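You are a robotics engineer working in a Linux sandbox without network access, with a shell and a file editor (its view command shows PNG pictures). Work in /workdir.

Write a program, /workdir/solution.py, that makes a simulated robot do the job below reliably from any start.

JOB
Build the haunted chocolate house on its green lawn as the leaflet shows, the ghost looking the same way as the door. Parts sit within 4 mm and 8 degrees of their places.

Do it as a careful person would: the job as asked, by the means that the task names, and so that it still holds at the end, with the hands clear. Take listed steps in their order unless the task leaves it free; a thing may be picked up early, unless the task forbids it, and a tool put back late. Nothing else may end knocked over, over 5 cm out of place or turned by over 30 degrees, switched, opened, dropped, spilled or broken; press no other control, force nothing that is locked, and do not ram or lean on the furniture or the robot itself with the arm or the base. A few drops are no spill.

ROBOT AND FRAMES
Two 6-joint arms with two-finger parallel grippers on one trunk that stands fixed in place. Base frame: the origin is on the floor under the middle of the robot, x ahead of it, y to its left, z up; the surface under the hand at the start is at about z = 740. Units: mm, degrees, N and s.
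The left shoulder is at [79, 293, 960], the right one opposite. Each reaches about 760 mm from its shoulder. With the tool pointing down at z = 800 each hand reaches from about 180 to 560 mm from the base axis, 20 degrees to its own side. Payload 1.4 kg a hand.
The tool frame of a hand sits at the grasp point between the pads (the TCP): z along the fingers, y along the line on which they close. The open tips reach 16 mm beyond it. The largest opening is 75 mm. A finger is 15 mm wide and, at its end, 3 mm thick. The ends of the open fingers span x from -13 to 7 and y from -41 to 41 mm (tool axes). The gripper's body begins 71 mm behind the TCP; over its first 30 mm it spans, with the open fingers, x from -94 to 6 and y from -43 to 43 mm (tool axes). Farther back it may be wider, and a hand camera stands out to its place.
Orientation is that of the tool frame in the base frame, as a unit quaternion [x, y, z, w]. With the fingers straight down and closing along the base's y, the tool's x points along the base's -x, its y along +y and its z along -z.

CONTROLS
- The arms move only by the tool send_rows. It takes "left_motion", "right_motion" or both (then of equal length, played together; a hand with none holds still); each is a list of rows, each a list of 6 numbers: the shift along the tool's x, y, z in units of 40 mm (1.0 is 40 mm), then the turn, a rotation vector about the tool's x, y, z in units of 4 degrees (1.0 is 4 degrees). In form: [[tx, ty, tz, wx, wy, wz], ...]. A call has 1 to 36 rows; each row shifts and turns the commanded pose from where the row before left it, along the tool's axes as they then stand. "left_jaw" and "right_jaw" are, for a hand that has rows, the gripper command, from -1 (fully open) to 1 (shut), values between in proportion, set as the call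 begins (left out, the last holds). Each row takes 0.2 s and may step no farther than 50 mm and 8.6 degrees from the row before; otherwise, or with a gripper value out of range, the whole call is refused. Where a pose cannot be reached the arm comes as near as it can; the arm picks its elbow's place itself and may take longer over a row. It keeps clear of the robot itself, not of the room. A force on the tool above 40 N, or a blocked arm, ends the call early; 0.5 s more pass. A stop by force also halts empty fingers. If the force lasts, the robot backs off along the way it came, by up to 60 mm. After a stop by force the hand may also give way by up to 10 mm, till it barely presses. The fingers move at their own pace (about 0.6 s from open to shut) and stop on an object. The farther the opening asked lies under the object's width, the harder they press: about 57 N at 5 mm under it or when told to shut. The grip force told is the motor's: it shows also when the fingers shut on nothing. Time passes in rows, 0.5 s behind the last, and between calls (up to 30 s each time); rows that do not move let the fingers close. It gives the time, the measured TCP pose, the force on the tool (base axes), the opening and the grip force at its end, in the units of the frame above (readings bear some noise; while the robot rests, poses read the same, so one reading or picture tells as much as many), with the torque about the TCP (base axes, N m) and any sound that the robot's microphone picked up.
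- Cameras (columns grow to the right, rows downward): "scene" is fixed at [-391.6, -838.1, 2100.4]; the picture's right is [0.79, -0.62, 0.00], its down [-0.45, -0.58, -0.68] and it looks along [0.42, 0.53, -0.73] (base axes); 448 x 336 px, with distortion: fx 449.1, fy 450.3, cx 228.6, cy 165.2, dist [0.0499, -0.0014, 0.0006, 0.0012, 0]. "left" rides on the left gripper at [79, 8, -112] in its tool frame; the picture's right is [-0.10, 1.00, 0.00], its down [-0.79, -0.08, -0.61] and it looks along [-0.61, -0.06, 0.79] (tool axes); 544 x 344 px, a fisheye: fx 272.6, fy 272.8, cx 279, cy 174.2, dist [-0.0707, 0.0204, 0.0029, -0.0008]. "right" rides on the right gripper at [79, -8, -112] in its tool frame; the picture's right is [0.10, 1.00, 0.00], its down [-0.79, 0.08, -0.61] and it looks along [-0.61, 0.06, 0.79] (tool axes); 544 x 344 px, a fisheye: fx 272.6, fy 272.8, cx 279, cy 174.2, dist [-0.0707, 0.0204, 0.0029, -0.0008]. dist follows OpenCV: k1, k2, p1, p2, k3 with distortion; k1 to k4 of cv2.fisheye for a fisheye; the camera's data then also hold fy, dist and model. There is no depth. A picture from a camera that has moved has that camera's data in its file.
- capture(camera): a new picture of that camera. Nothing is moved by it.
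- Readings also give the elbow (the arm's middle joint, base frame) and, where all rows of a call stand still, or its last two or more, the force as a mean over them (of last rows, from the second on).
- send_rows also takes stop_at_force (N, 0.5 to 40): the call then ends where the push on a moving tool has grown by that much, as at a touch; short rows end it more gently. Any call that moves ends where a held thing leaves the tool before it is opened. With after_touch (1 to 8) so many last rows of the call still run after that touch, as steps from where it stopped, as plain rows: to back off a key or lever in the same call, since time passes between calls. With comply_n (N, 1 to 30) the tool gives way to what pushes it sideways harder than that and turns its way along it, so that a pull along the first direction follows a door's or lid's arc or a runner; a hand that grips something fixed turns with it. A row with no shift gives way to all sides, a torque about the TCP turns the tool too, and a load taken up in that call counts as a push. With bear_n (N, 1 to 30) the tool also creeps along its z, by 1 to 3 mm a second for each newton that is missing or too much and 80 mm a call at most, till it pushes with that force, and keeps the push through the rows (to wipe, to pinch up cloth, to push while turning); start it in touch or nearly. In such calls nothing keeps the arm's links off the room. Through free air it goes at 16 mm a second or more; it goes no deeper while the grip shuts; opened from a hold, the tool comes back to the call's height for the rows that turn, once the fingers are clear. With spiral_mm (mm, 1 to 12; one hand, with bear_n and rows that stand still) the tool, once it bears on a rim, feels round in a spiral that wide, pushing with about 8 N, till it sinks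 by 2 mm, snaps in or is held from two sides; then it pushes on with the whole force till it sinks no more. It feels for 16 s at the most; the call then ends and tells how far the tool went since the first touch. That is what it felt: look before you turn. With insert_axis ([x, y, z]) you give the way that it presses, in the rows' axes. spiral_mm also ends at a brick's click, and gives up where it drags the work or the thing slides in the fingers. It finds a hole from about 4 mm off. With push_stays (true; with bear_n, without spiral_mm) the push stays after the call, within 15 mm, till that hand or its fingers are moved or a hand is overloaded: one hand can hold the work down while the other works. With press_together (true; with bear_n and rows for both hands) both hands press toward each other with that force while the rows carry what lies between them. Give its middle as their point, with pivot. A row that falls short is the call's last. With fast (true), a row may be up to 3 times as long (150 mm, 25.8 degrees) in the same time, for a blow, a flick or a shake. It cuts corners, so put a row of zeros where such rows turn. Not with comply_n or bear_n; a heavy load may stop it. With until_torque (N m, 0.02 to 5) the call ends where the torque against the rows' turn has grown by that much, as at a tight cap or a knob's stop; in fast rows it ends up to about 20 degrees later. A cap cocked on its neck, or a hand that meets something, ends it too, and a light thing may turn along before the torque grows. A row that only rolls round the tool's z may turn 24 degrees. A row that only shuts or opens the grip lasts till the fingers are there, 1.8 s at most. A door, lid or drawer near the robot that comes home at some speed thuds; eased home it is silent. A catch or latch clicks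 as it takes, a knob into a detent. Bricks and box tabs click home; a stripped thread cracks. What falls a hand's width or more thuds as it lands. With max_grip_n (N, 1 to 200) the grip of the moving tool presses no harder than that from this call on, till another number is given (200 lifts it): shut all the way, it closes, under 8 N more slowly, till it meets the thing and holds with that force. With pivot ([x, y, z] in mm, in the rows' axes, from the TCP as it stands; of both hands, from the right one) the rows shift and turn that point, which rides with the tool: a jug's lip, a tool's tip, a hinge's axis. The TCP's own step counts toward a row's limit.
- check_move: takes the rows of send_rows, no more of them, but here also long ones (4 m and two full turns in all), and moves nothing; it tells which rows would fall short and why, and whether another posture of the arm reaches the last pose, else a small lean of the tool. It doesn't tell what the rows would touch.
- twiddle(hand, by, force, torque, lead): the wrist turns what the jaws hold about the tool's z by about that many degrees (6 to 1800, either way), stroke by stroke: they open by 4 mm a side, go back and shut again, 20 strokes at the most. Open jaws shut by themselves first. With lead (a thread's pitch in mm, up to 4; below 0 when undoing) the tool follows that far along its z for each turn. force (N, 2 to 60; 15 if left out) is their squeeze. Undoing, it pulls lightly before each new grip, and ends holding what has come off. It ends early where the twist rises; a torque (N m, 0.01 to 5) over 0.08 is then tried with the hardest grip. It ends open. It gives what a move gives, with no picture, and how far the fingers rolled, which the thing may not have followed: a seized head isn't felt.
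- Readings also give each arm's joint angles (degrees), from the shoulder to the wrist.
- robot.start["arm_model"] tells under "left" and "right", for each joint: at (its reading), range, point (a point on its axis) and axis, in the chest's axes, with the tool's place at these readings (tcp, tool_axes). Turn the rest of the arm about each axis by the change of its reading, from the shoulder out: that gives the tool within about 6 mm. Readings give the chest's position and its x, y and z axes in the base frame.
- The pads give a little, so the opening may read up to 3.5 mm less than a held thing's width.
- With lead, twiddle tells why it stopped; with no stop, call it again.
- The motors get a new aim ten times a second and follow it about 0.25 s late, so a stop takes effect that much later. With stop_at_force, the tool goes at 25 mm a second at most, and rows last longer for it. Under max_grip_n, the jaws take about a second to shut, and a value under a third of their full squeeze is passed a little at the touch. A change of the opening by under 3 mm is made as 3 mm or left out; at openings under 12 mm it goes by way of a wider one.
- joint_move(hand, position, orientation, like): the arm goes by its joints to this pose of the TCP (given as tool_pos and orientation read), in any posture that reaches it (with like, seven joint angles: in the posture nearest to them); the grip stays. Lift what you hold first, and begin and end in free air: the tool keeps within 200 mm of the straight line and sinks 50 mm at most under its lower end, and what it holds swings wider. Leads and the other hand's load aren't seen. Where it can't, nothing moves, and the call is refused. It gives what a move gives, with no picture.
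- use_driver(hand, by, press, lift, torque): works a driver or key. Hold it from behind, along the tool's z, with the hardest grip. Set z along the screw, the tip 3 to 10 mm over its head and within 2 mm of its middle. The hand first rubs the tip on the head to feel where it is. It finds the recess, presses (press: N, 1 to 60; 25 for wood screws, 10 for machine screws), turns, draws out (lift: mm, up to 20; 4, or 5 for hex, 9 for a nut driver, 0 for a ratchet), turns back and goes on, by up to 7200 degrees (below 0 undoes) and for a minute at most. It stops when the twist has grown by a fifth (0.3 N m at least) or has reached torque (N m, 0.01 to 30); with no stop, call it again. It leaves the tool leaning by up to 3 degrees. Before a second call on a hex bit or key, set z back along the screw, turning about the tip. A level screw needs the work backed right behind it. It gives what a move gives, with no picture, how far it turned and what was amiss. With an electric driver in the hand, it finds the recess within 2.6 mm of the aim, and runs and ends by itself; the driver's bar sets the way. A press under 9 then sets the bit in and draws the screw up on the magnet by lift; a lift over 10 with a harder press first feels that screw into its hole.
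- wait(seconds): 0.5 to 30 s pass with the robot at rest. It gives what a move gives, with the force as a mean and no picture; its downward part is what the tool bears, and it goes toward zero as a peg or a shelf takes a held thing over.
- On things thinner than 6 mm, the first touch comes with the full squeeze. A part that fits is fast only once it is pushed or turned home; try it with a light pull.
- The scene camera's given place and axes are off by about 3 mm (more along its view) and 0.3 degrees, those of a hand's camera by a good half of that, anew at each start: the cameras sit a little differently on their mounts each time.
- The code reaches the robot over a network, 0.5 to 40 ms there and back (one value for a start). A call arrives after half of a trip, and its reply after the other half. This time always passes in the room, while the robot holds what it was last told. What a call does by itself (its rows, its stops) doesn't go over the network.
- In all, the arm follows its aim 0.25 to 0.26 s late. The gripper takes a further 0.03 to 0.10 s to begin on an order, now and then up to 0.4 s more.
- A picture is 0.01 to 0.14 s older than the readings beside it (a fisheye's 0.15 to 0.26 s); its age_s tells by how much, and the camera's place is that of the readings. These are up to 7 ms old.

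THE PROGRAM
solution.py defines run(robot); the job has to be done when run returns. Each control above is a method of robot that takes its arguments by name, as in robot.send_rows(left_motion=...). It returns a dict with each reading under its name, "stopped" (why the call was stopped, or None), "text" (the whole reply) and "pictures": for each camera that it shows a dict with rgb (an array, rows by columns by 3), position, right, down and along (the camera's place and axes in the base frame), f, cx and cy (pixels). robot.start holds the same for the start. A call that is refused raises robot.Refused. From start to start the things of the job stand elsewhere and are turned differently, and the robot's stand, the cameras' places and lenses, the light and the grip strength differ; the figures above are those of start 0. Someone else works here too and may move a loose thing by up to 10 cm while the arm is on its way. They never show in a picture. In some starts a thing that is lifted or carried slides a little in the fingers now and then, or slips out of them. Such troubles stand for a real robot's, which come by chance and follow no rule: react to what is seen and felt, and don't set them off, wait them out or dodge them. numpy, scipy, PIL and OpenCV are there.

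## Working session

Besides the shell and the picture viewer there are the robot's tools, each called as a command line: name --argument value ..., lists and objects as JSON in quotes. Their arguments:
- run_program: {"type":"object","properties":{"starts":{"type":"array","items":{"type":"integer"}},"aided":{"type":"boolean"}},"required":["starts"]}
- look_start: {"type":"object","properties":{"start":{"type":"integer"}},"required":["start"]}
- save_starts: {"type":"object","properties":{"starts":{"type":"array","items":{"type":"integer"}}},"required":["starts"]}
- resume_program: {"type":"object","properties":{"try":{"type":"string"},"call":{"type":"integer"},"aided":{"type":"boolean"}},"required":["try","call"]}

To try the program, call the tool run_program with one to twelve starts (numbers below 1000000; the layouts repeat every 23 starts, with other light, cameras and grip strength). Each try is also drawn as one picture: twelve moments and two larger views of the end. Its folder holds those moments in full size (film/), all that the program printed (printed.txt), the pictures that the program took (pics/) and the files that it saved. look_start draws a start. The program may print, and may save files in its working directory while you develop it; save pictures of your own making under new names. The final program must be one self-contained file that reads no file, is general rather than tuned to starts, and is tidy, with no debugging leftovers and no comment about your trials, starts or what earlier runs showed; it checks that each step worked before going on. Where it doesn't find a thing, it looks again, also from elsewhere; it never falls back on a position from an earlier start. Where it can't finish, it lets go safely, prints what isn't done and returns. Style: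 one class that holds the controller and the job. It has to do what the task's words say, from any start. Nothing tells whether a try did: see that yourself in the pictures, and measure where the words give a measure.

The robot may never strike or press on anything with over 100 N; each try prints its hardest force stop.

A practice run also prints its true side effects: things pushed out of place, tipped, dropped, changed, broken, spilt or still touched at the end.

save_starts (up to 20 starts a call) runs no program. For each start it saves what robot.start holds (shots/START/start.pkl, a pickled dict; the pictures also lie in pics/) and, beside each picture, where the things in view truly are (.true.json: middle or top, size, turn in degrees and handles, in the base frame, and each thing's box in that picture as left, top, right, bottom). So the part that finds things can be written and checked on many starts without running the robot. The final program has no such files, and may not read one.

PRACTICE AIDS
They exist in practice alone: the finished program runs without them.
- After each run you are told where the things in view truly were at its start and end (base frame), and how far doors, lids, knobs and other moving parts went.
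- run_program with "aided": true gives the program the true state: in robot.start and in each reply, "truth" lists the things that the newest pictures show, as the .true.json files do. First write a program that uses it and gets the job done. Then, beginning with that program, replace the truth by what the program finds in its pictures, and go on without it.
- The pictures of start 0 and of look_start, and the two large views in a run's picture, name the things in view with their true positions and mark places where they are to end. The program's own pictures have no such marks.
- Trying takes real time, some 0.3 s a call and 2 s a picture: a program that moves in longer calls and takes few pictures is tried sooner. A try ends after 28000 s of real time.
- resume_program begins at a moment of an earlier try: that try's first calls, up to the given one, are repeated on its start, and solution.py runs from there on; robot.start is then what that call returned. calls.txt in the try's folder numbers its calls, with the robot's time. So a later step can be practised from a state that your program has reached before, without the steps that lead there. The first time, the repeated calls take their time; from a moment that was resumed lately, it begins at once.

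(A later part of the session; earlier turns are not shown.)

```bash
cd /workdir && sed -n 331,520p src/p2.py
```

```text
        height, width = shade.shape[:2]
        pixels = np.stack(np.meshgrid(np.arange(4, width, 8), np.arange(4, height, 8)), -1).reshape(-1, 2)
        rays, camera = to_rays(view.lens, pixels), self.place(view.arm.camera)
        heading = rays @ camera[:3, :3].T
        spots = camera[:3, 3] + heading * ((TABLE - camera[2, 3]) / np.minimum(heading[:, 2], -0.01))[:, None]
        values = shade[pixels[:, 1], pixels[:, 0]]
        bare = ((spots[:, 0] > self.edge + 10) & (spots[:, 0] < 720) & (np.abs(spots[:, 1]) < 600) & (rays[:, 2] > 0.55)
                & np.isinf(self.cast(view, rays)[0]) & (values[:, 1] > 0.05) & (values[:, 2] < -0.25) & (values[:, 0] > 4.3))
        if bare.sum() >= 20:
            values = values[bare]
            alike = length((values[:, None, 1:] - values[:, 1:]) / (0.03, 0.05)) < 1
            values = values[alike[alike.sum(1).argmax()]]
            view.arm.table = np.r_[np.percentile(values[:, 0], 70), values[:, 1:].mean(0)].astype(np.float32)
        return view.arm.table

    def cast(self, view, rays):
        """The depth, the colour and the number of the thing that each ray meets first (-1: none, or the robot)."""
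        camera = self.place(view.arm.camera)
        depth = np.min([first_hits(shape, pose, rays)[0] for shape, pose in view.screens], 0)
        colour, owner = np.where(np.isinf(depth), -1, COLOUR['black']), np.full(len(rays), -1)
        for number, thing in enumerate(self.things):
            if self.known(thing):
                reach, piece = first_hits(thing.shape, between(camera, self.place(thing)), rays)
                nearer = reach < depth
                depth[nearer], colour[nearer], owner[nearer] = reach[nearer], thing.shape.colours[piece[nearer]], number
        return depth, colour, owner

    @staticmethod
    def framed(view, pixels):
        inside = ((pixels > 5) & (pixels < np.array(view.rgb.shape[1::-1]) - 6)).all(-1)
        return inside & (length(pixels - (view.lens['cx'], view.lens['cy'])) < 268)

    def outline(self, view, things, spacing=4.0):
        """The points where the picture should show a border between two colours on these things."""
        camera, parts = self.place(view.arm.camera), []
        for thing in things:
            pose = between(camera, self.place(thing))
            points, pixels, normals, piece, crease = contour(thing.shape, pose, view.lens, spacing / (1 + 0.6 * self.in_hand(thing)))
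            wall = ((pixels - to_pixels(view.lens, apply(pose, points - [0, 0, 10]))) * normals).sum(1)
            inner = np.where((thing.kind == 'tower') & at_tower_windows(points), COLOUR['wood'], thing.shape.colours[piece])
            parts.append((np.full(len(points), thing.number), points, pixels, normals, crease, wall, inner,
                          length(apply(pose, points))))
        owner, points, pixels, normals, crease, wall, inner, depth = map(np.concatenate, zip(*parts))
        framed = self.framed(view, pixels) & (inner != COLOUR['wood'])
        framed &= (owner != self.lawn.number) | (points[:, 2] > 1)  # the side of the lawn's plate mirrors the table
        framed &= (inner != COLOUR['hole']) | (wall < 0.3) | (wall > 2.5)  # a sliver of a hole's wall blurs its rim
        line = Record(owner=owner, crease=crease, points=points, pixels=pixels, normals=normals, inner=inner, depth=depth)
        line = self.select(line, framed)
        probes = line.pixels + np.array([-2.0, 0.7, 2.5])[:, None, None] * line.normals
        depth, colour, owner = (values.reshape(3, -1) for values in self.cast(view, to_rays(view.lens, probes.reshape(-1, 2))))
        line.outer = np.where(colour[2] == COLOUR['wood'], -1, colour[2])
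        own = (owner[0] == line.owner) & (colour[0] == line.inner)
        free = ((colour[1:] != line.inner) & ((depth[1:] > line.depth - 3) | (owner[1:] == line.owner))).all(0)
        free = np.where(line.crease, (owner[2] == line.owner) & (np.abs(depth[1] - line.depth) < 3), free)
        alike = (line.inner == COLOUR['grey']) & (line.outer == COLOUR['hole'])
        return self.select(line, own & free & ~alike & (colour[1] == colour[2]) & (colour[2] != COLOUR['black']))

    @staticmethod
    def select(line, chosen):
        return Record(**{name: values[chosen] for name, values in vars(line).items()})

    def members(self, view, line):
        """For each thing on an outline: the thing, its points' places in the outline, its pose and its error rates."""
        for number in np.unique(line.owner):
            thing = self.things[number]
            yield (thing, line.owner == number, *self.relative(view.arm.camera, thing))

    def align(self, view, line):
        """Searches the likely errors, the most telling first, for those that lay an outline on its colours.

        Returns them with the match (up to 1).
        """
        line = self.select(line, np.unique(np.linspace(0, len(line.owner) - 1, 120).astype(int)))
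        rates = np.zeros((len(line.owner), 2, len(self.covariance)))
        for _, own, pose, errors in self.members(view, line):
            rates[own] = pixel_rates(view.lens, pose, line.points[own]) @ errors
        across = (rates * line.normals[..., None]).sum(1)
        sizes, shapes = np.linalg.eigh(across @ self.covariance @ across.T)
        sizes, shapes = np.sqrt(np.maximum(sizes[:-7:-1], 1e-9)), shapes[:, :-7:-1]
        modes = self.covariance @ across.T @ shapes / sizes
        moves, sizes = rates @ modes, sizes / np.sqrt(len(shapes))
        hollow = line.inner == COLOUR['hole']
        colour, normals = np.where(hollow, line.outer, line.inner), np.where(hollow[:, None], -line.normals, line.normals)
        height, width = view.rgb.shape[:2]

        def match(amounts, apart):
            pixels = line.pixels + np.einsum('pak,nk->npa', moves, amounts)
            total = 0
            for offset in (-apart, -apart / 2, apart / 2, apart):
                column, row = np.moveaxis(np.rint(pixels + offset * normals).astype(int), -1, 0)
                total = total - np.sign(offset) * view.odds[colour, row.clip(0, height - 1), column.clip(0, width - 1)]
            return total.mean(1) / 2 - 0.006 * (amounts ** 2).sum(1)

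        amounts = np.zeros(len(sizes))
        rough = float(np.clip(1.5 * sizes[2], 3, 10))
        for pair, apart, span in (([0, 1], rough, 3.3), ([2, 3], rough, 3.0), ([0, 1], 4, 1.0), ([4, 5], 3, 3.0),
                                  ([2, 3], 3, 1.0), ([0, 1], 3, 0.3)):
            counts = np.minimum(span * sizes[pair] / (apart / 3), 22).astype(int)
            trials = np.tile(amounts, ((2 * counts + 1).prod(), 1))
            trials[:, pair] += list(itertools.product(*(np.linspace(-span, span, 2 * n + 1) * (n > 0) for n in counts)))
            amounts = trials[match(trials, apart).argmax()]
        return modes @ amounts, match(amounts[None], 3)[0]

    def fit(self, view, things, by_colour=True):
        """Updates everything with the edges of these things. Returns the share of their outline that was met."""
        for thing in things:
            thing.support, thing.shown = 0.0, 0
        line = self.outline(view, things)
        if len(line.owner) < 10:
            return 0.0
        size = len(self.covariance)
        errors = self.align(view, line)[0] if by_colour else np.zeros(size)
        self.correct(errors)
        for reach in (6, 3, 2):
            line = self.outline(view, things)
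            if len(line.owner) < 10:
                return 0.0
            misses, quality = find_edges(view, line.pixels, line.normals, line.inner, line.outer, reach)
            members = []
            for thing, own, pose, rates in self.members(view, line):
                across = (pixel_rates(view.lens, pose, line.points[own]) * line.normals[own, :, None]).sum(1)
                nearer = across[:, :3] @ (np.linalg.inv(pose)[:3, 3] - thing.shape.middle) * (thing.kind not in TRAYS)
                members.append((thing, own, across, rates, np.c_[across, np.ones(len(across)), nearer] * OUTLINE_ERROR))
            left, change = misses.copy(), np.zeros(size)
            for tolerance in (reach / 2, reach / 3, reach / 5):
                weights = np.where(quality > 0.08, quality, 0) / (1 + (left / tolerance) ** 2) ** 2 / 0.35 ** 2
                information, pull, shared = np.zeros((size, size)), np.zeros(size), np.zeros((len(left), len(left)))
                for _, own, across, rates, biases in members:
                    common = biases.T * weights[own]
                    share = biases @ np.linalg.solve(np.eye(len(common)) + common @ biases, common)
                    weighted, shared[np.ix_(own, own)] = across.T * weights[own] @ (np.eye(len(share)) - share), share
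                    information += rates.T @ weighted @ across @ rates
                    pull += rates.T @ weighted @ misses[own]
                after = np.linalg.solve(np.eye(size) + self.covariance @ information, self.covariance)
                change = after @ (pull + information @ errors) - errors
                for _, own, across, rates, _ in members:
                    left[own] = misses[own] - across @ rates @ change
                left -= (shared @ left).clip(-0.7, 0.7)
            self.correct(change)
            errors = errors + change
        self.covariance = (after + after.T) / 2
        met = (quality > 0.12) & (np.abs(left) < 1.0)
        for thing, own, *_ in members:
            thing.support, thing.shown = met[own].mean(), own.sum()
        view.fits = getattr(view, 'fits', []) + [(line, misses, quality, left)]
        return met.mean()

    def try_fit(self, view, thing, enough):
        """Fits a thing and all that it carries; keeps the result only if enough of the outline is met."""
        memory = self.remember()
        support = self.fit(view, self.family(thing))
        if support < enough:
            self.restore(memory)
        return support

    def calibrate(self, view):
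        """Finds how the camera sits on its hand from the open fingertips in its picture."""
        without_tips = Record(**dict(vars(view), screens=[(dark(gripper_bodies(OPEN, 2.0)[:-2]), view.screens[0][1])]))
        self.reset(self.tips, view.arm.tool, np.eye(4), spread(0.7, 0.2, 0.7, 0.3, 0.3, 0.3))
        self.try_fit(without_tips, self.tips, 0.5)
        self.reset(self.tips, None, None, 0.0)

    def read_face(self, view, ghost):
        """Adds up, for every way that the ghost may look, how dark the places of its eyes and mouth are. Old views fade."""
        pose = between(self.place(view.arm.camera), self.place(ghost))
        spots = apply(turn(Z, FACINGS), FACE)
        outward = unit(spots * [1, 1, 0]) @ pose[:3, :3].T
        seen = apply(pose, spots)
        depth, _, owner = self.cast(view, unit(seen).reshape(-1, 3))
        facing = -(unit(seen) * outward).sum(-1)
        weight = np.clip(4 * facing - 0.3, 0, 1) * (owner == ghost.number).reshape(facing.shape)
        bright = cv2.GaussianBlur(shades(view.rgb)[..., 0], (0, 0), max(0.5, 350 / length(pose[:3, 3])))
        above, centre, below = (sample(bright, to_pixels(view.lens, apply(pose, spots + [0, 0, z]))) for z in (5.5, 0, -5.5))
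        weight *= self.framed(view, to_pixels(view.lens, seen))
        darkness = (weight * (np.clip(np.minimum(above, below) - centre, 0, 0.8) - 0.04)).sum(1)
        ghost.face += ndimage.gaussian_filter1d(darkness, 6, mode='wrap')
        ghost.face *= 4 / max(ghost.face.max(), 4)

    def clues(self, view):
        """For every third pixel of a view: the odds of each colour, and the depth and colour of what is known there."""
        self.follow(view.arm, view.joints)
        pixels = np.stack(np.meshgrid(np.arange(1, view.rgb.shape[1], 3), np.arange(1, view.rgb.shape[0], 3)), -1)
        depth, colour, _ = (values.reshape(pixels.shape[:2])
                            for values in self.cast(view, to_rays(view.lens, pixels.reshape(-1, 2))))
        camera = np.linalg.inv(self.place(view.arm.camera)).astype(np.float32)
        odds = np.array([cv2.blur(odds, (3, 3)) for odds in view.odds])
        odds[COLOUR['green']] = cv2.dilate(odds[[COLOUR['green'], COLOUR['moss']]].sum(0), np.ones((5, 5)))
        return Record(camera=camera, lens=view.lens, depth=depth, colour=colour, framed=self.framed(view, pixels),
                      odds=odds[:, 1::3, 1::3])
```

```bash
cd /workdir && sed -n 308,335p src/p4.py; cat lk.py; cat zo.py | head -40
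```

```text
        """Dips one end of the tab or peg into its hole, leads it to the hole's side, rights it and lets it down."""
        thing = arm.held
        (choices, lean), depth = foot_ends(thing.kind, np.linalg.inv(thing.pose)), FOOT[thing.kind][1]

        def ends(end, steps):
            """Poses of the foot's low end for steps: along and across the hole, height over its rim, lean."""
            return np.array([self.site(base, seat) @ end @ shift(along, across, depth + height) @ turn(Y, tilt)
                             for along, across, height, tilt in steps])

        def postures(end, steps):
            return self.joints_for(arm, ends(end, steps) @ np.linalg.inv(thing.pose @ end))

        def press(steps, home=()):
            """Goes through steps of the low end, then of the whole part from its seat. Returns the part's pose from there."""
            poses = [self.site(base, seat) @ as_pose(step) @ np.linalg.inv(thing.pose) for step in home]
            rows = [*(postures(end, steps) if steps else ()), *(self.joints_for(arm, pose) for pose in poses)]
            self.play(arm, rows + rows[-1:], pressing=True)
            self.nudged(base)
            self.look_holding(arm)
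            return between(self.site(base, seat), self.place(thing))

        down, aside, jams = np.array([0, 0, -1, 0, 0, 0]), 0.0, np.zeros(2)
        for _ in range(5):
            rooms = self.dip_room(arm, thing, self.site(base, seat), self.present_grasp(arm))
            if rooms.max() < -1:
                break
            choice = np.argmax(rooms.clip(max=6) + rooms / 100 - jams)
            end = choices[choice]
# offline replay of one look: python3 lk.py RUN N [x0 y0 x1 y1 scale]
import pickle,sys,json,glob
src=''.join(open(f'src/{f}.py').read() for f in ('p1','p2','p3','p4','dev'))
open('/tmp/sol_lk.py','w').write(src); exec(compile(src,'/tmp/sol_lk.py','exec'))
from PIL import Image
def pics(run): return sorted(glob.glob(f'runs/{run}/pics/*.png'),key=lambda f:int(os.path.basename(f).split('_')[0]))
def picture(run,n):
    log=pickle.load(open(f'runs/{run}/calls.pkl','rb'))
    caps=[c for c in log if c[1]=='capture']
    k=[c[0] for c in caps].index(n); cam=caps[k][2]['camera']
    files=pics(run)
    files=files[len(files)-len(caps):]
    d=json.load(open(files[k][:-4]+'.json')); d['rgb']=np.array(Image.open(files[k]).convert('RGB'))
    last=[c for c in log if c[0]<n and c[1]!='capture']
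    return cam,d,(last[-1][3] if last else None),caps[k][3]
class R:
    Refused=ValueError
    def __init__(s,run,n):
        s.cam,s.pic,s.last,s.cap=picture(run,n)
        s.start=pickle.load(open('shots/19/start.pkl','rb'))
    def capture(s,camera): return dict(s.cap,pictures={camera:s.pic})
def load(run,n):
    r=R(run,n);b=Dev(Proxy(r));b.resume(f'runs/{run}/ck{n:03d}_look.pkl');b.robot.n=n-1;b.reply=r.last or b.reply;b.checkpoint=lambda t:None
    return b,b.arms[r.cam]
if __name__=='__main__':
    run,n=sys.argv[1],int(sys.argv[2]);b,arm=load(run,n)
    os.chdir('/tmp');view=b.look(arm)
    a=[int(v) for v in sys.argv[3:]] or [0,0,544,344,2]
    k=a[4];im=draw(view,k)[a[1]*k:a[3]*k,a[0]*k:a[2]*k]
    if len(sys.argv)>3:
        view.fits=[];im=np.hstack([im,draw(view,k)[a[1]*k:a[3]*k,a[0]*k:a[2]*k]])
    cv2.imwrite('/tmp/lk.png',im)
# zoom on the held thing: zo.py HALF RUN:n,n  (overlay of last fit)
from lk import *
Dev.say=lambda *a:None
half=int(sys.argv[1]);ims=[]
for spec in sys.argv[2:]:
  run,ns=spec.split(':')
  for n in map(int,ns.split(',')):
    b,arm=load(run,n);b.resting=True;th=b.holder().held;seat=lambda:as_step(between(b.place(b.aim[0])@b.aim[1],b.place(th)))
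    s0=seat();view=Builder.look(b,arm,trusting=arm is not b.watcher and bool(os.environ.get('TR')));print(n,s0,seat(),th.support,th.shown)
    c=to_pixels(view.lens,apply(between(b.place(arm.camera),b.place(th)),th.shape.middle*[1,1,.6]))[0].astype(int);k=round(220/half)
    view.fits=[f for f in view.fits if th.number in f[0].owner][-1:]+[f for f in view.fits if b.lawn.number in f[0].owner][-1:]
    im=np.pad(draw(view,k),((half*k,half*k),(half*k,half*k),(0,0)))[c[1]*k:(c[1]+2*half)*k,c[0]*k:(c[0]+2*half)*k];ims.append(cv2.resize(im,(440,440)))
c=min(len(ims),3);ims+=[ims[0]*0]*(-len(ims)%c)
cv2.imwrite('/tmp/m.png',np.vstack([np.hstack(ims[k:k+c]) for k in range(0,len(ims),c)]))
```

```bash
cd /workdir && export OMP_NUM_THREADS=1 OPENBLAS_NUM_THREADS=1; sed -n 335,352p src/p4.py | head -5; python3 lk.py 028_start53 611 | cut -c1-200; python3 lk.py 028_start53 642 | cut -c1-200
```

```text
            end = choices[choice]
            self.lead(arm, lambda: ends(end, [(-2.5, aside, 4, lean)])[0], (1.5, 0.8, 1.8), end)
            pose = press([(-2.5, aside + wag, height, lean) for wag, height in DIP_STEPS])
            _, across, height = between(end, pose @ end)[:3, 3] - [0, 0, depth]
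            if height < -2:
[611 814.3]   look l lawn:95/199 side:0/2 door:75/4 roof:0/4 towe:92/36 spir:100/7 ghos:71/59 pump:0/7 0.4s
[611 814.3]     in hand [ 0.7  0.1 -0.7  0.7  0.  -0.5] to seat [ 1.   0.6 -0.1  0.1 -0.3  0.2]
[642 862.2]   look l lawn:89/200 side:0/1 door:75/4 roof:25/4 towe:94/36 spir:100/7 ghos:80/59 pump:14/7 0.4s
[642 862.2]     in hand [ 1.   0.2 -1.3  0.7  0.1 -0.5] to seat [ 0.7  0.4  0.   0.   0.  -0. ]
```

View /tmp/lk.png

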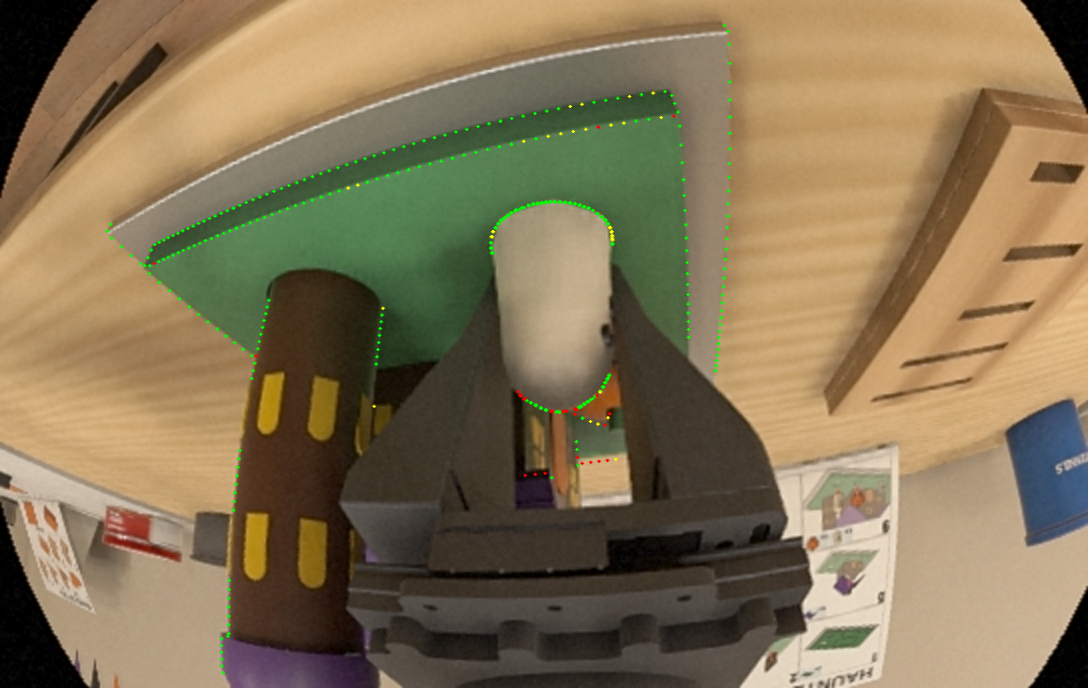

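```bash
cd /workdir && grep -nE "PLACED roof|SET roof|roof.*False|final roof" runs/02[678]_start*/log.txt | sed -E 's/runs\///; s/log.txt:[0-9]+://; s/ +/ /g' | cut -c1-170 | head -80
```

```text
026_start10/[279 418.3] PLACED roof [ 0.3 -0.3 -0.2 -0.1 0.3 0.1] True
026_start2/[216 427.5] seek roof 0.00 0.00 0.00 0.02 0.04 0.06 False 0.4s
026_start2/[219 432.6] seek roof 0.30 0.33 0.35 0.32 0.34 0.29 0.00 0.00 0.00 0.04 0.05 0.10 False 1.0s
026_start2/[222 439.8] seek roof 0.34 0.31 0.33 0.31 0.35 0.37 0.00 0.00 0.00 0.03 0.07 0.04 False 1.3s
026_start2/[283 529.7] seek roof 0.00 0.00 0.00 0.10 0.00 0.02 False 0.3s
026_start2/[286 534.7] seek roof 0.36 0.36 0.37 0.35 0.35 0.33 0.00 0.00 0.00 0.36 0.07 0.04 False 1.3s
026_start2/[289 542.0] seek roof 0.37 0.35 0.44 0.00 0.00 0.00 0.31 0.35 0.34 0.34 0.37 0.33 False 1.4s
026_start2/[354 633.5] seek roof 0.00 0.00 0.00 0.06 0.11 0.05 False 0.3s
026_start2/[357 638.6] seek roof 0.38 0.35 0.32 0.00 0.02 0.00 0.37 0.36 0.42 0.03 0.04 0.08 False 1.5s
026_start2/[360 646.1] seek roof 0.33 0.41 0.34 0.36 0.36 0.40 0.04 0.01 0.04 0.35 0.25 0.11 False 1.8s
026_start2/[417 733.4] seek roof 0.00 0.00 0.00 0.00 0.02 0.13 False 0.3s
026_start2/[420 738.5] seek roof 0.35 0.30 0.32 0.34 0.33 0.32 0.00 0.00 0.00 0.05 0.06 0.07 False 1.1s
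026_start2/[423 745.8] seek roof 0.39 0.35 0.34 0.35 0.35 0.30 0.05 0.05 0.08 0.13 0.11 0.04 False 1.4s
026_start2/[476 830.7] seek roof 0.00 0.00 0.00 0.04 0.04 0.03 False 0.4s
026_start2/[479 835.9] seek roof 0.30 0.35 0.37 0.00 0.00 0.03 0.33 0.33 0.30 0.05 0.07 0.10 False 1.4s
026_start2/[482 843.5] seek roof 0.32 0.35 0.34 0.00 0.00 0.03 0.33 0.34 0.29 0.31 0.28 0.35 False 1.9s
026_start2/[539 934.4] seek roof 0.03 0.05 0.03 0.00 0.00 0.00 False 0.4s
026_start2/[542 939.7] seek roof 0.31 0.31 0.32 0.35 0.33 0.35 0.02 0.05 0.06 0.06 0.00 0.00 False 1.3s
026_start2/[545 947.4] seek roof 0.35 0.33 0.36 0.34 0.28 0.35 0.06 0.00 0.00 0.04 0.04 0.06 False 1.7s
026_start2/[606 1038.8] seek roof 0.13 0.00 0.08 False 0.2s
026_start2/[609 1043.8] seek roof 0.32 0.32 0.32 0.00 0.00 0.00 0.31 0.32 0.33 0.04 0.04 0.05 False 1.1s
026_start2/[612 1051.2] seek roof 0.32 0.33 0.33 0.00 0.00 0.00 0.34 0.31 0.33 0.05 0.07 0.06 False 1.3s
026_start2/[673 1141.6] seek roof 0.00 0.00 0.00 False 0.3s
026_start2/[676 1146.9] seek roof 0.35 0.34 0.36 0.28 0.35 0.28 0.03 0.07 0.13 0.36 0.16 0.19 False 1.9s
026_start2/[679 1155.1] seek roof 0.32 0.41 0.31 0.29 0.35 0.25 0.03 0.05 0.09 0.19 0.15 0.36 False 2.5s
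026_start2/[740 1249.4] seek roof 0.00 0.00 0.00 0.04 0.00 0.04 False 0.3s
026_start2/[743 1254.6] seek roof 0.32 0.33 0.33 0.32 0.27 0.25 0.00 0.00 0.00 0.08 0.03 0.09 False 1.1s
026_start2/[746 1261.9] seek roof 0.30 0.26 0.32 0.34 0.23 0.25 0.13 0.00 0.00 0.07 0.07 0.07 False 1.5s
026_start2/[755 1278.8] RESULT roof False 10
026_start6/[239 375.4] seek roof 0.31 0.32 0.22 0.31 0.18 0.25 0.30 0.26 0.29 0.27 0.35 0.11 False 0.9s
026_start6/[242 381.1] seek roof 0.30 0.18 0.24 0.27 0.06 0.25 0.13 0.13 0.21 0.22 0.12 0.32 False 1.4s
026_start6/[245 388.9] seek roof 0.17 0.26 0.26 0.20 0.21 0.15 0.22 0.27 0.13 0.13 0.09 0.08 False 1.4s
026_start6/[302 477.3] seek roof 0.42 0.20 0.11 0.42 0.44 0.24 0.42 0.42 0.42 0.41 0.01 0.07 False 0.8s
026_start6/[305 482.8] seek roof 0.32 0.19 0.28 0.18 0.12 0.19 0.28 0.18 0.06 0.00 0.01 0.00 False 1.5s
026_start6/[308 490.4] seek roof 0.28 0.32 0.21 0.23 0.18 0.26 0.30 0.31 0.19 0.10 0.14 0.11 False 1.7s
026_start6/[365 579.2] seek roof 0.39 0.25 0.14 0.40 0.23 0.23 0.40 0.39 0.39 0.40 0.17 0.38 False 0.8s
026_start6/[368 584.8] seek roof 0.33 0.31 0.10 0.04 0.34 0.16 0.16 0.18 0.18 0.01 0.00 0.01 False 1.1s
026_start6/[371 592.3] seek roof 0.29 0.25 0.28 0.27 0.22 0.30 0.07 0.09 0.14 0.31 0.30 0.09 False 1.6s
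026_start6/[432 683.3] seek roof 0.42 0.42 0.25 0.42 0.42 0.16 0.42 0.42 0.42 0.22 0.08 0.00 False 0.8s
026_start6/[435 689.1] seek roof 0.36 0.27 0.40 0.23 0.22 0.14 0.29 0.22 0.30 0.02 0.01 0.02 False 1.3s
026_start6/[438 696.8] seek roof 0.21 0.23 0.29 0.26 0.20 0.19 0.21 0.16 0.17 0.29 0.20 0.16 False 1.7s
026_start6/[447 713.8] seek fallen roof 1.00 0.94 0.90 0.84 0.83 0.82 0.80 0.79 | 0.12 0.20 0.15 0.11 0.16 0.12 0.07 0.24 False 3.3s [([459.0, 144.0, 824.0], 30)]
026_start6/[451 724.9] seek roof 0.17 0.26 0.15 0.30 0.27 0.38 0.23 0.35 0.24 0.20 0.24 0.21 False 1.4s
026_start6/[454 731.7] seek roof 0.18 0.13 0.11 0.05 0.03 0.03 0.13 0.16 0.19 0.13 0.00 0.09 False 1.0s
026_start6/[464 754.5] seek fallen roof 0.81 0.72 0.71 0.68 0.67 0.67 0.56 0.55 | 0.12 0.33 0.22 0.08 0.20 0.16 0.16 0.12 False 4.0s [([459.0, 144.0, 824.0], 30)]
026_start6/[467 762.1] seek roof 0.05 0.03 0.02 0.04 0.04 0.03 0.03 0.06 0.04 0.13 0.19 0.06 False 1.0s
026_start6/[471 775.2] seek roof 0.42 0.42 0.44 0.09 0.10 0.03 0.36 0.43 0.30 False 0.5s
026_start6/[529 869.6] seek roof 0.39 0.40 0.25 0.36 0.35 0.18 0.36 0.35 0.36 0.38 0.38 0.18 False 0.7s
026_start6/[532 875.0] seek roof 0.33 0.32 0.14 0.11 0.15 0.35 0.22 0.18 0.20 0.00 0.00 0.02 False 1.0s
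026_start6/[535 882.4] seek roof 0.12 0.17 0.28 0.30 0.18 0.16 0.31 0.27 0.22 0.21 0.13 0.16 False 1.9s
026_start6/[604 982.4] seek roof 0.35 0.40 0.29 0.31 0.22 0.17 0.41 0.22 0.31 0.32 0.29 0.12 False 1.0s
026_start6/[607 988.4] seek roof 0.30 0.28 0.28 0.18 0.17 0.18 0.03 0.14 0.21 0.00 0.00 0.00 False 1.3s
026_start6/[610 996.1] seek roof 0.30 0.33 0.29 0.26 0.18 0.25 0.18 0.10 0.18 0.12 0.11 0.21 False 2.3s
026_start6/[667 1087.7] seek roof 0.36 0.38 0.28 0.36 0.37 0.24 0.36 0.37 0.33 0.02 0.04 0.09 False 0.9s
026_start6/[670 1093.4] seek roof 0.37 0.30 0.18 0.18 0.21 0.17 0.30 0.18 0.10 0.09 0.09 0.04 False 1.3s
026_start6/[673 1101.2] seek roof 0.26 0.23 0.22 0.28 0.20 0.28 0.27 0.20 0.09 0.11 0.08 0.14 False 1.8s
026_start6/[730 1190.6] seek roof 0.44 0.23 0.20 0.45 0.44 0.21 0.45 0.44 0.38 0.03 0.04 0.06 False 1.0s
026_start6/[733 1196.5] seek roof 0.33 0.31 0.15 0.13 0.21 0.14 0.22 0.21 0.31 0.08 0.08 0.11 False 1.3s
026_start6/[736 1204.2] seek roof 0.29 0.25 0.31 0.28 0.30 0.15 0.21 0.17 0.20 0.11 0.14 0.19 False 2.5s
026_start6/[745 1222.8] seek fallen roof 1.00 0.91 0.88 0.84 0.84 0.78 0.73 0.69 | 0.08 0.17 0.10 0.12 0.17 0.19 0.24 0.31 False 3.7s [([460.0, 146.0, 824.0], 30)]
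026_start6/[749 1234.7] seek roof 0.24 0.26 0.18 0.27 0.26 0.26 0.00 0.00 0.07 0.19 0.32 0.18 False 1.6s
026_start6/[752 1242.5] seek roof 0.12 0.13 0.21 0.02 0.07 0.07 0.11 0.05 0.06 0.14 0.21 0.15 False 1.4s
026_start6/[762 1266.6] seek fallen roof 0.78 0.74 0.71 0.67 0.66 0.65 0.62 0.55 | 0.09 0.26 0.15 0.10 0.15 0.25 0.13 0.25 False 3.9s [([460.0, 146.0, 824.0], 30)]
026_start6/[765 1274.5] seek roof 0.05 0.09 0.03 0.06 0.07 0.06 0.06 0.05 0.06 0.13 0.19 0.19 False 1.3s
026_start6/[769 1288.3] seek roof 0.40 0.00 0.42 0.17 0.21 0.09 0.29 0.34 0.35 0.00 0.09 0.03 False 0.8s
026_start6/[823 1382.4] seek roof 0.31 0.23 0.33 0.27 0.29 0.23 0.25 0.34 0.34 0.02 0.06 0.06 False 1.0s
026_start6/[826 1388.4] seek roof 0.35 0.30 0.26 0.16 0.20 0.18 0.18 0.18 0.10 0.03 0.01 0.00 False 1.5s
026_start6/[829 1396.3] seek roof 0.27 0.28 0.16 0.15 0.26 0.17 0.29 0.15 0.15 0.20 0.07 0.16 False 2.2s
026_start6/[838 1414.2] RESULT roof False 10
027_start35/[216 316.7] PLACED roof [-0.2 -0.8 0.1 -0.1 0.1 0.2] True
027_start35/[954 1175.0] final roof [ 0.5 1. -0.3 0.1 -0. 0.1] True
027_start36/[254 345.5] PLACED roof [-0.3 -1.5 -0.1 -0.1 -0.2 0. ] True
027_start37/[281 383.1] PLACED roof [ 0.3 -1.7 -0.2 -0.1 1. -0. ] True
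027_start38/[200 292.1] PLACED roof [-0.3 -1.8 -0.2 0.1 -0.2 0. ] True
027_start38/[500 721.8] final roof [ 0.2 -0.2 -0.4 0.1 -0.1 0.1] True
027_start39/[386 494.4] PLACED roof [ 0.5 -0. -0.3 0. 0.3 0.1] True
027_start40/[399 479.5] PLACED roof [-0.4 2. 0.1 -0.3 -0.2 0. ] True
027_start40/[674 879.1] final roof [ 0.3 0.5 -0.3 -0.1 -0.1 0. ] True
027_start41/[277 357.2] PLACED roof [ 0.2 -1.9 0.1 0.2 0.1 -0.2] True
027_start41/[590 786.4] final roof [-0.7 -2.1 -0.4 -0.1 -0. -0.2] True
```

```bash
cd /workdir && grep -hE "PLACED roof" runs/028_start{49,67,52,50}/log.txt | cut -c1-120; grep -n "def let_go" -A22 src/dev.py | cut -c1-190; grep -n "'roof'" src/p1.py | head
```

```text
[267 349.0] PLACED roof [ 1.7 -1.5 -1.2  0.2 -0.3 -0.8] True
[694 933.7] PLACED roof [ 0.1 -4.  -0.   0.2  0.2 -0.3] False
[724 967.5] PLACED roof [ 0.1 -0.4  0.1  0.2  0.3  0.1] True
[275 399.5] PLACED roof [-0.8 -5.2 -1.2 -0.2  0.5  0.1] False
[305 435.6] PLACED roof [-0.4  2.1 -0.4  0.5  0.3  0. ] True
[298 400.5] PLACED roof [ 0.4  2.1  0.1 -0.1  0.1  0. ] True
[677 916.1] PLACED roof [ 0.2 -1.6  0.1  0.   0.1  0.2] True
[220 321.9] PLACED roof [-0.2  0.  -0.  -0.1  0.   0.2] True
[556 829.0] PLACED roof [-0.7  0.3 -0.3  0.3 -0.  -0.1] True
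313:    'roof': model(roof_slope(-1), roof_slope(1), (box((-9.6, 9.6), (-9.6, 9.6), (59, 91.8)), 'brown')),
```

```bash
cd /workdir && grep -n "PLACED" -B14 -A6 src/dev.py | cut -c1-200 | sed -n 1,45p; awk -F'[][ ]+' '$2>=672 && $2<=694' runs/028_start49/log.txt | cut -c1-150 | sed -E 's/ +/ /g'
```

```text
129-              found and (apply(thing.pose, thing.shape.middle)[0], 'tilt %.0f' % np.degrees(np.arccos(thing.pose[2, 2].clip(-1, 1)))), '%.1fs' % (time.time() - t),
130-              [(t['centre'], t['tilt']) for t in s.robot.truth or [] if thing.kind in t['name']])
131-        return found
132-
133-    def take(s, plan):
134-        g = plan.grasp.pose
135-        s.aim = None
136-        s.say('TAKE', plan.thing.kind, plan.arm.hand, 'lean %.0f' % (np.degrees(np.arccos(-g[2, 2])) * np.sign(g[2, 0])), g[:3, 3], 'w', plan.grasp.width, 'gap', plan.gap, 'pinch' * plan.grasp.pin
137-        return super().take(plan)
138-
139-    def advance(s, thing):
140-        if len(s.parts) - len(s.parts_left()) >= getattr(s, 'until', 99): raise SystemError('enough')
141-        s.checkpoint('advance')
142-        super().advance(thing)
143:        if thing.parent is thing.base: s.tell_seat('PLACED', thing)
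144-
145-    def tell_seat(s, word, thing):
146-        seat = min(s.seats(thing), key=lambda seat: length(as_step(between(seat, thing.pose))[3:]))
147-        s.say(word, thing.kind, as_step(between(seat, thing.pose)), s.seated(thing))
148:        if word == 'PLACED': s.tell_truth(thing)
149-
150-    def check_house(s):
151-        s.checkpoint('check')
152-        s.say('CHECK')
153-        super().check_house()
154-        for thing in s.parts:
[672 903.1] look r lawn:94/72 tomb:100/6 tomb:100/3 side:100/6 door:33/6 moon:17/6 roof:88/141 towe:100/6 spir:100/10 ghos:57/14 pump:48/21 3.1s
[672 903.1] in hand [ 3.5 0.1 2.2 0.1 -1.2 -0.1] to seat [-0.7 -0.8 4.2 0. 0.2 0. ]
[673 903.1] look l lawn:90/73 door:0/4 roof:80/242 towe:87/23 spir:95/63 ghos:100/11 1.8s
[673 903.1] in hand [ 3.5 0.1 2.1 0.1 -1.4 -0.1] to seat [-0.8 -0.9 4.2 -0.1 0.2 -0. ]
[674 904.7] play l 2 gap 19.5 lag [ 0.4 -0.3 -0.1] [-0.1 -0.1 -0.1] F [0.2, -0.9, -1.2] 
[676 905.7] look r lawn:93/72 tomb:100/6 tomb:100/3 side:100/6 door:33/6 moon:17/6 roof:91/142 towe:100/6 spir:100/10 ghos:79/14 pump:48/21 2.9s
[676 905.7] in hand [ 3.3 0.1 1.9 0.1 -1.3 -0.1] to seat [-0. -0.6 4. 0. 0. 0.2]
[677 905.7] look l lawn:88/74 door:0/5 roof:77/243 towe:91/23 spir:94/63 ghos:100/11 2.2s
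[677 905.7] in hand [ 3.4 0.1 2. 0.1 -1.4 -0. ] to seat [-0.1 -0.7 4. -0.1 0. 0.1]
[678 907.9] play l 5 gap 19.5 lag [ 1.6 -0.4 2.8] [ 0. -0.7 -0.1] F [-0.1, -0.1, 2.7] 
[679 908.7] play l 1 gap 19.5 lag [ 1.1 -0.2 1.1] [ 0.1 -0.4 -0. ] F [1.9, -0.6, 0.6] 
[680 909.6] play l 1 gap 43.4 lag [1.6 0.1 1. ] [ 0.1 -0.5 -0.1] F [0.4, 0.3, -0.3] 
[681 911.5] play l 7 gap 43.4 lag [ 1.9 -0. 1. ] [ 0.1 -0.7 -0.1] F [-0.8, -0.5, -0.4] 
[683 912.5] look r lawn:94/71 tomb:70/10 tomb:75/4 side:100/6 door:67/6 moon:17/6 roof:87/101 towe:100/7 spir:91/11 ghos:71/14 pump:48/21 2.3s
[684 916.6] play l 16 gap 43.4 lag [ 1.3 0.7 -2.6] [ 0.1 -0.4 0.1] F [0.0, 0.4, 0.0] 
[685 918.4] play r 6 gap 75.0 lag [ 0.4 0.6 -0.2] [-0.3 -0.5 -0. ] F [-1.0, -0.6, -0.4] 
[687 919.4] look r lawn:100/57 tomb:100/11 tomb:100/5 side:80/10 door:33/3 roof:90/106 towe:0/2 spir:100/27 pump:80/25 2.4s
[688 924.1] play r 20 gap 75.0 lag [0.3 0.4 1.9] [-0. -0.3 0.2] F [0.2, -0.6, -0.1] 
[689 928.3] play l 18 gap 75.0 lag [-0.3 -0.3 2. ] [-0.3 -0.2 -0.3] F [-0.8, 0.2, -0.3] 
[691 929.3] look l lawn:82/39 tomb:100/14 side:0/5 door:43/49 moon:0/3 roof:82/114 towe:50/10 spir:100/26 ghos:80/25 pump:73/26 2.6s
[692 932.6] play l 12 gap 75.0 lag [0. 0. 0.9] [ 0.2 -0.3 0. ] F [0.5, -0.7, -0.5] 
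[694 933.7] look l lawn:91/101 tomb:100/10 tomb:100/17 door:71/70 roof:97/119 towe:56/16 spir:97/38 ghos:94/18 pump:65/17 1.9s
[694 933.7] inspected roof:97/120
[694 933.7] PLACED roof [ 0.1 -4. -0. 0.2 0.2 -0.3] False
[694 933.7] truth purple roof [-24.7 27.1 112. ] -1.0 [806.0, 898.0]
[694 933.7] TAKE roof left lean -16 [ 0. 0. 81.] w 19 gap 43.0 cost 6.1
```

```bash
cd /workdir && cat > a.py <<'E'
import pickle,sys,numpy as np
for spec in sys.argv[1:]:
    run,a,b=spec.split(':')
    log=pickle.load(open(f'runs/{run}/calls.pkl','rb'))
    lawn=None
    for c in log:
        if c[1]!='capture': continue
        T={t['name']:t for t in c[3].get('truth') or []}
        for n,t in T.items():
            if 'lawn' in n or 'base' in n: lawn=t
        if int(a)<=c[0]<=int(b):
            for n,t in T.items():
                if 'roof' in n:
                    y=np.radians(lawn['yaw']);R=np.array([[np.cos(y),np.sin(y)],[-np.sin(y),np.cos(y)]])
                    print(run,c[0],c[2]['camera'][0],np.round(R@(np.array(t['centre'][:2])-lawn['centre'][:2]),1),t['centre'][2],round(t['yaw']-lawn['yaw'],1),t['tilt'],lawn['centre'],lawn['yaw'])
E
python3 a.py 028_start49:660:694; grep -n "truth purple roof" runs/028_start*/log.txt | sed -E 's/runs\///; s/log.txt:[0-9]+://; s/ +/ /g' | cut -c1-100
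```

```text
028_start49 660 r [-24.4  21.1] 866.0 0.0 0 [436.0, 110.0, 748.0] -103.0
028_start49 661 l [-24.4  21.1] 866.0 0.0 0 [436.0, 110.0, 748.0] -103.0
028_start49 664 r [-24.4  21.1] 856.0 0.0 0 [436.0, 110.0, 748.0] -103.0
028_start49 665 l [-24.4  21.1] 856.0 0.0 0 [436.0, 110.0, 748.0] -103.0
028_start49 668 r [-24.6  22. ] 854.0 0.0 0 [436.0, 110.0, 748.0] -103.0
028_start49 669 l [-24.6  22. ] 854.0 0.0 0 [436.0, 110.0, 748.0] -103.0
028_start49 672 r [-23.8  23.2] 856.0 0.0 0 [436.0, 110.0, 748.0] -103.0
028_start49 673 l [-23.8  23.2] 856.0 0.0 0 [436.0, 110.0, 748.0] -103.0
028_start49 676 r [-24.8  23. ] 856.0 0.0 0 [436.0, 110.0, 748.0] -103.0
028_start49 677 l [-24.8  23. ] 856.0 0.0 0 [436.0, 110.0, 748.0] -103.0
028_start49 683 r [-24.7  27.1] 852.0 -1.0 0 [436.0, 110.0, 748.0] -103.0
028_start49 687 r [-24.7  27.1] 852.0 -1.0 0 [436.0, 110.0, 748.0] -103.0
028_start49 691 l [-24.7  27.1] 852.0 -1.0 0 [436.0, 110.0, 748.0] -103.0
028_start49 694 l [-24.7  27.1] 852.0 -1.0 0 [436.0, 110.0, 748.0] -103.0
028_start47/[294 407.2] truth purple roof [-25.5 22.5 112. ] 0.0 [806.0, 898.0]
028_start48/[214 313.3] truth purple roof [-25.4 21.6 112. ] 0.0 [806.0, 898.0]
028_start49/[267 349.0] truth purple roof [-24.8 23. 112. ] -1.0 [806.0, 898.0]
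028_start49/[694 933.7] truth purple roof [-24.7 27.1 112. ] -1.0 [806.0, 898.0]
028_start49/[724 967.5] truth purple roof [-24.8 23. 112. ] 0.0 [806.0, 898.0]
028_start50/[220 321.9] truth purple roof [-25.6 20.7 112. ] -180.0 [806.0, 898.0]
028_start50/[556 829.0] truth purple roof [-26.1 22.9 112. ] -180.0 [806.0, 898.0]
028_start51/[310 432.3] truth purple roof [-25.6 20.5 112. ] 0.0 [806.0, 898.0]
028_start52/[298 400.5] truth purple roof [-25. 19.7 112. ] -180.0 [806.0, 898.0]
028_start52/[677 916.1] truth purple roof [-25.4 22.7 112. ] -180.0 [806.0, 898.0]
028_start53/[228 322.0] truth purple roof [-25.2 22.7 112. ] 0.0 [806.0, 898.0]
028_start54/[251 357.0] truth purple roof [-24.8 23.5 112. ] 179.0 [806.0, 898.0]
028_start59/[283 368.9] truth purple roof [-24.9 22.3 112. ] -180.0 [806.0, 898.0]
028_start60/[290 395.8] truth purple roof [-24.5 20.3 112. ] -180.0 [806.0, 898.0]
028_start67/[275 399.5] truth purple roof [-25. 25.9 112. ] 0.0 [806.0, 898.0]
028_start67/[305 435.6] truth purple roof [-24.4 20.9 112. ] 0.0 [806.0, 898.0]
```

```bash
cd /workdir && awk '/CHECK/{f=1} f' runs/028_start50/log.txt | head -24 | cut -c1-170 | sed -E 's/ +/ /g'; echo; awk '/CHECK/{f=1} f' runs/028_start49/log.txt | head -20 | cut -c1-170 | sed -E 's/ +/ /g'; cat rs.py | head -30
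```

```text
[509 759.6] CHECK
[510 761.9] play l 6 gap 75.0 lag [-0.2 0. 0.1] [ 0.1 -0.1 0. ] F [2.1, 1.0, 0.0] 
[512 763.0] look l lawn:100/71 tomb:100/13 tomb:100/2 side:84/19 door:50/16 roof:85/110 towe:53/17 spir:100/31 ghos:100/22 pump:97/35 2.3s
[513 767.8] play l 18 gap 75.0 lag [ 1.5 0.3 -0.9] [0.2 0.2 0.4] F [0.3, -0.3, -0.9] 
[514 772.3] play r 20 gap 75.0 lag [0.1 0.1 1.5] [0.2 0.1 0.1] F [0.3, -0.4, -0.1] 
[516 773.3] look r lawn:98/203 tomb:0/2 moon:100/29 roof:96/135 towe:65/20 spir:93/46 ghos:92/12 2.2s
[517 778.3] play r 20 gap 75.0 lag [-0.9 0.4 -0.4] [-0.1 0.1 0. ] F [0.4, -0.8, 0.4] 
[518 782.5] play l 18 gap 75.0 lag [-0.9 -0. 1.6] [ 0. 0.3 -0.1] F [-0.7, -0.4, -0.8] 
[520 783.5] look l lawn:75/48 tomb:100/20 tomb:93/14 side:43/14 door:66/44 moon:50/4 roof:80/111 towe:70/20 spir:96/52 pump:94/33 2.1s
[521 787.2] play l 12 gap 75.0 lag [ 0.3 0.5 -0.6] [ 0.3 -0.2 -0.2] F [-0.3, -0.6, -0.1] 
[523 788.2] look l lawn:96/104 roof:88/108 spir:70/20 ghos:100/15 pump:82/17 2.3s
[523 788.2] inspected side:0/0 side:0/0 moon:0/0 door:0/0 roof:88/108 towe:0/0 spir:70/20 tomb:0/0 tomb:0/0 pump:82/17 ghos:100/15
[524 792.6] play l 18 gap 75.0 lag [-0.9 2.1 0.3] [-0.1 0.1 -0.2] F [-0.7, 0.5, 0.2] 
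[526 793.7] look l lawn:85/201 tomb:100/23 tomb:100/14 side:79/19 door:76/54 moon:71/7 roof:62/45 towe:78/32 spir:92/13 ghos:84/50 pump:81/42 3.9s
[526 793.7] final side wall [-0.7 0.4 -0.5 0.3 0.1 0.4] True
[526 793.7] final side wall [ 0.1 -0.2 -1.1 1.1 0.2 0.2] True
[526 793.7] final moon gable [-0.8 0.1 -1.6 -0.8 0.1 -0.1] True
[526 793.7] final door gable [-0.1 1.1 0.5 1.3 -2.8 0.4] True
[526 793.7] final roof [-0.8 -5. -0.2 -0.1 -0.1 -0. ] False
[526 793.7] final tower [ 0.3 0.2 -0.1 -0.4 -0. -0.2] True
[526 793.7] final spire [ 0.4 0.1 -0.1 -0.2 0.1 -0.3] True
[526 793.7] final tombstone [ 0.8 -0.1 0.5 0.6 0.6 0.6] True
[526 793.7] final tombstone [ 0.1 0.3 -0. 0.3 0.4 0.1] True
[526 793.7] final pumpkin [ 0.3 -0.3 1. 1.1 -1.1 -0.2] True

[555 751.3] CHECK
[556 753.6] play r 7 gap 75.0 lag [-0.2 0.6 1. ] [-0.1 -0.2 -0.2] F [-0.6, -1.6, 0.5] 
[558 754.6] look r lawn:100/24 tomb:100/12 tomb:100/4 side:76/21 door:78/23 roof:83/98 towe:89/18 spir:100/31 ghos:95/20 pump:91/35 2.2s
[559 756.6] play r 4 gap 75.0 lag [0.1 0.8 0.4] [-0.2 -0.2 -0.1] F [0.0, -0.9, -0.7] 
[561 757.6] look r lawn:96/24 tomb:100/13 tomb:100/8 side:56/34 door:55/42 roof:80/118 towe:62/16 spir:100/49 ghos:100/7 pump:95/39 2.2s
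[562 762.9] play r 21 gap 75.0 lag [0.8 0.2 2.3] [-0. -0.3 0. ] F [-0.1, 0.8, 0.2] 
[563 767.0] play l 18 gap 74.7 lag [0.4 0.3 0.5] [-0.2 -0.1 -0. ] F [0.2, 0.1, 0.7] 
[565 768.0] look l lawn:73/78 tomb:82/22 tomb:100/25 side:50/18 door:61/59 moon:50/4 roof:83/126 towe:91/11 spir:91/32 ghos:82/17 pump:68/28 2.5s
[566 771.6] play l 12 gap 74.7 lag [-0.9 -0.4 -0.2] [0.3 0.1 0.1] F [-0.9, 0.6, -0.3] 
[568 772.6] look l lawn:87/115 tomb:100/26 tomb:100/22 side:100/1 door:75/68 roof:93/134 towe:60/20 spir:100/21 ghos:93/29 pump:96/26 2.4s
[568 772.6] inspected side:0/0 side:100/1 moon:0/0 door:75/68 roof:93/134 towe:60/20 spir:100/20 tomb:100/26 tomb:100/22 pump:96/26 ghos:93/29
[569 775.1] play l 8 gap 74.7 lag [0.4 0.1 0.9] [ 0.1 -0.1 0. ] F [-0.4, -0.3, 0.2] 
[571 776.1] look l lawn:95/216 tomb:96/23 tomb:100/20 side:55/20 door:64/78 moon:100/6 roof:81/48 towe:87/30 spir:75/16 ghos:98/49 pump:80/45 2.9s
[571 776.1] final side wall [-0.1 -0.6 -4. 0.6 -2.2 0.5] False
[571 776.1] final side wall [-0.4 0.9 -0.7 0.2 -0.1 1.2] True
[571 776.1] final moon gable [-0. 0.1 -0.7 0.1 0.1 0.1] True
[571 776.1] final door gable [-0.4 0.3 -0.5 0.4 -0.2 0.1] True
[571 776.1] final roof [ 0.1 -0.4 -0.3 0.2 -0. -0.4] True
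[571 776.1] final tower [ 0.4 0.2 -0.2 -0. -0.1 0.5] True
[571 776.1] final spire [-0.3 -0. -0.2 0.8 0. 0. ] True
# why no rescue: rs.py RUN:N ...
from lk import *
Dev.say=lambda *a:None
def loadck(run,n,tag):
    b=Dev(Proxy(type('S',(),dict(start=pickle.load(open('shots/19/start.pkl','rb')),Refused=ValueError))));b.resume(f'runs/{run}/ck{int(n):03d}_{tag}.pkl');b.checkpoint=lambda t:None
    return b
if __name__=='__main__':
  for spec in sys.argv[1:]:
    run,n=spec.split(':');b=loadck(run,n,'rescue')
    part=[p for p in b.parts if p.parent is None and p.pose is not None and not b.upright(p)][-1];pose=part.pose
    P=b.pinches(part);out=[]
    for a in b.arms.values():
        reach=[p for p in P if joint_room(b.joints_for(a, np.array([shift(z=z) for z in (0, 2 * RISE)]) @ pose @ p.pose)).min()>3]
        room=[b.opening(a,part,pose,p)[1] for p in reach]
        ok=[p for p in reach if b.berth(a,part,pose,p,False)]
        out+=[a.hand,len(reach),'room %.1f'%max(room,default=-9),len(ok)]
    near=sorted((round(float(distances([o],apply(pose,SKINS[part.kind])).min())),next((t.kind for t in b.things if t.shape is o[0]),'space')) for o in b.obstacles(part))[:3]
    t=time.time();f=b.freeing(part);print('   shove',f and (f.arm.hand,f.push,f.start[:3,3],f.start[:3,2],f.way),'%.1fs'%(time.time()-t))
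    t=time.time();plan=Builder.rescue(b,part)
    print(spec,part.kind,apply(pose,part.shape.middle)[0],pose[:3,1].round(2),pose[:3,2].round(2),'low %.1f'%apply(pose,part.shape.corners)[:,2].min(),len(P),out,near,plan and round(plan.cost,1),'%.1fs'%(time.time()-t))
```

```bash
cd /workdir && grep -n "def joint_room" -B2 -A8 src/p1.py; grep -n "LIMITS" src/p1.py | head -3; grep -E "TAKE tower|Trouble|STOP|FIND" runs/028_start48/log.txt | cut -c1-170 | sed -E 's/ +/ /g' | head -30
```

```text
120-
121-
122:def joint_room(joints):
123-    """Degrees left to the nearest joint limit, or millimetres to the arm's full stretch; negative beyond reach.
124-
125-    A stretched arm bends its wrist less far, and the wrist has to stay in front of the shoulder's upright axis.
126-    """
127-    upper, fore, hand = np.moveaxis(np.radians(np.cumsum(joints[..., 1:4], -1)), -1, 0)
128-    out = UPPER_ARM * np.sin(upper) + FOREARM[0] * np.sin(fore) - FOREARM[1] * np.cos(fore)
129-    up = UPPER_ARM * np.cos(upper) + FOREARM[0] * np.cos(fore) + FOREARM[1] * np.sin(fore)
130-    return np.min([np.minimum(joints - LOWER, UPPER - joints).min(-1), STRETCH - np.hypot(out, up),
[214 313.3] TAKE tower left lean 16 [ 0. 0. 100.] w 40 gap 64.0 cost 7.0
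[218 322.4] STOP left [-4.4, 2.7, -1.5] [41.0, 68.9, 0.0, 26.6, 70.0, 103.6, -108.7] stopped in row 5 (left hand): the force on the tool passed its limit at 40 N (the rea
Trouble: the arm was stopped
[218 322.4] TAKE tower left lean 24 [ 0. 0. 100.] w 40 gap 64.0 cost 7.3
[219 324.1] STOP left [1.8, -1.7, -1.1] [41.1, 68.8, 0.0, 28.3, 71.8, 103.5, -108.7] stopped in row 4 (left hand): the force on the tool passed its limit at 40 N (the rea
Trouble: the arm was stopped
[219 324.1] FIND tower False 2 None
[241 373.1] TAKE tower left lean 24 [ 0. 0. 100.] w 40 gap 64.0 cost 7.3
[248 391.1] STOP left [1.0, -0.3, 0.4] [43.8, 68.3, 0.0, 25.7, 73.7, 111.5, -101.4] None
Trouble: a pose is out of reach
[248 391.1] TAKE tower left lean 24 [ 0. 0. 100.] w 40 gap 64.0 cost 6.8
[252 402.0] STOP left [-2.0, 0.5, -0.6] [21.2, 61.0, 0.0, 34.3, 74.8, 65.7, 102.9] None
Trouble: a pose is out of reach
[252 402.0] FIND tower False 2 None
[273 448.3] TAKE tower left lean 24 [ 0. 0. 100.] w 40 gap 64.0 cost 7.4
[291 492.6] STOP left [-0.2, 0.3, 10.5] [-10.9, 53.5, 0.0, 60.3, 68.7, 54.1, 78.1] None
Trouble: the arm is held back
[300 513.1] STOP left [0.5, 0.5, 0.1] [-12.2, 55.9, 0.0, 59.4, 69.9, 51.6, 74.9] stopped in row 7 (left hand): the held thing left the tool; the commanded pose is now the
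Trouble: the tower slipped out
[300 513.1] FIND tower True 0 [539.1 253.6]
[319 550.8] TAKE tower left lean -120 [ 0. 0. 55.] w 40 gap 64.0 pinch cost 8.3
[335 576.1] TAKE tower right lean 0 [ 0. 0. 100.] w 40 gap 56 over cost 2.8
[366 619.7] TAKE tower left lean -48 [ 0. 0. 100.] w 40 gap 64.0 cost 8.2
```

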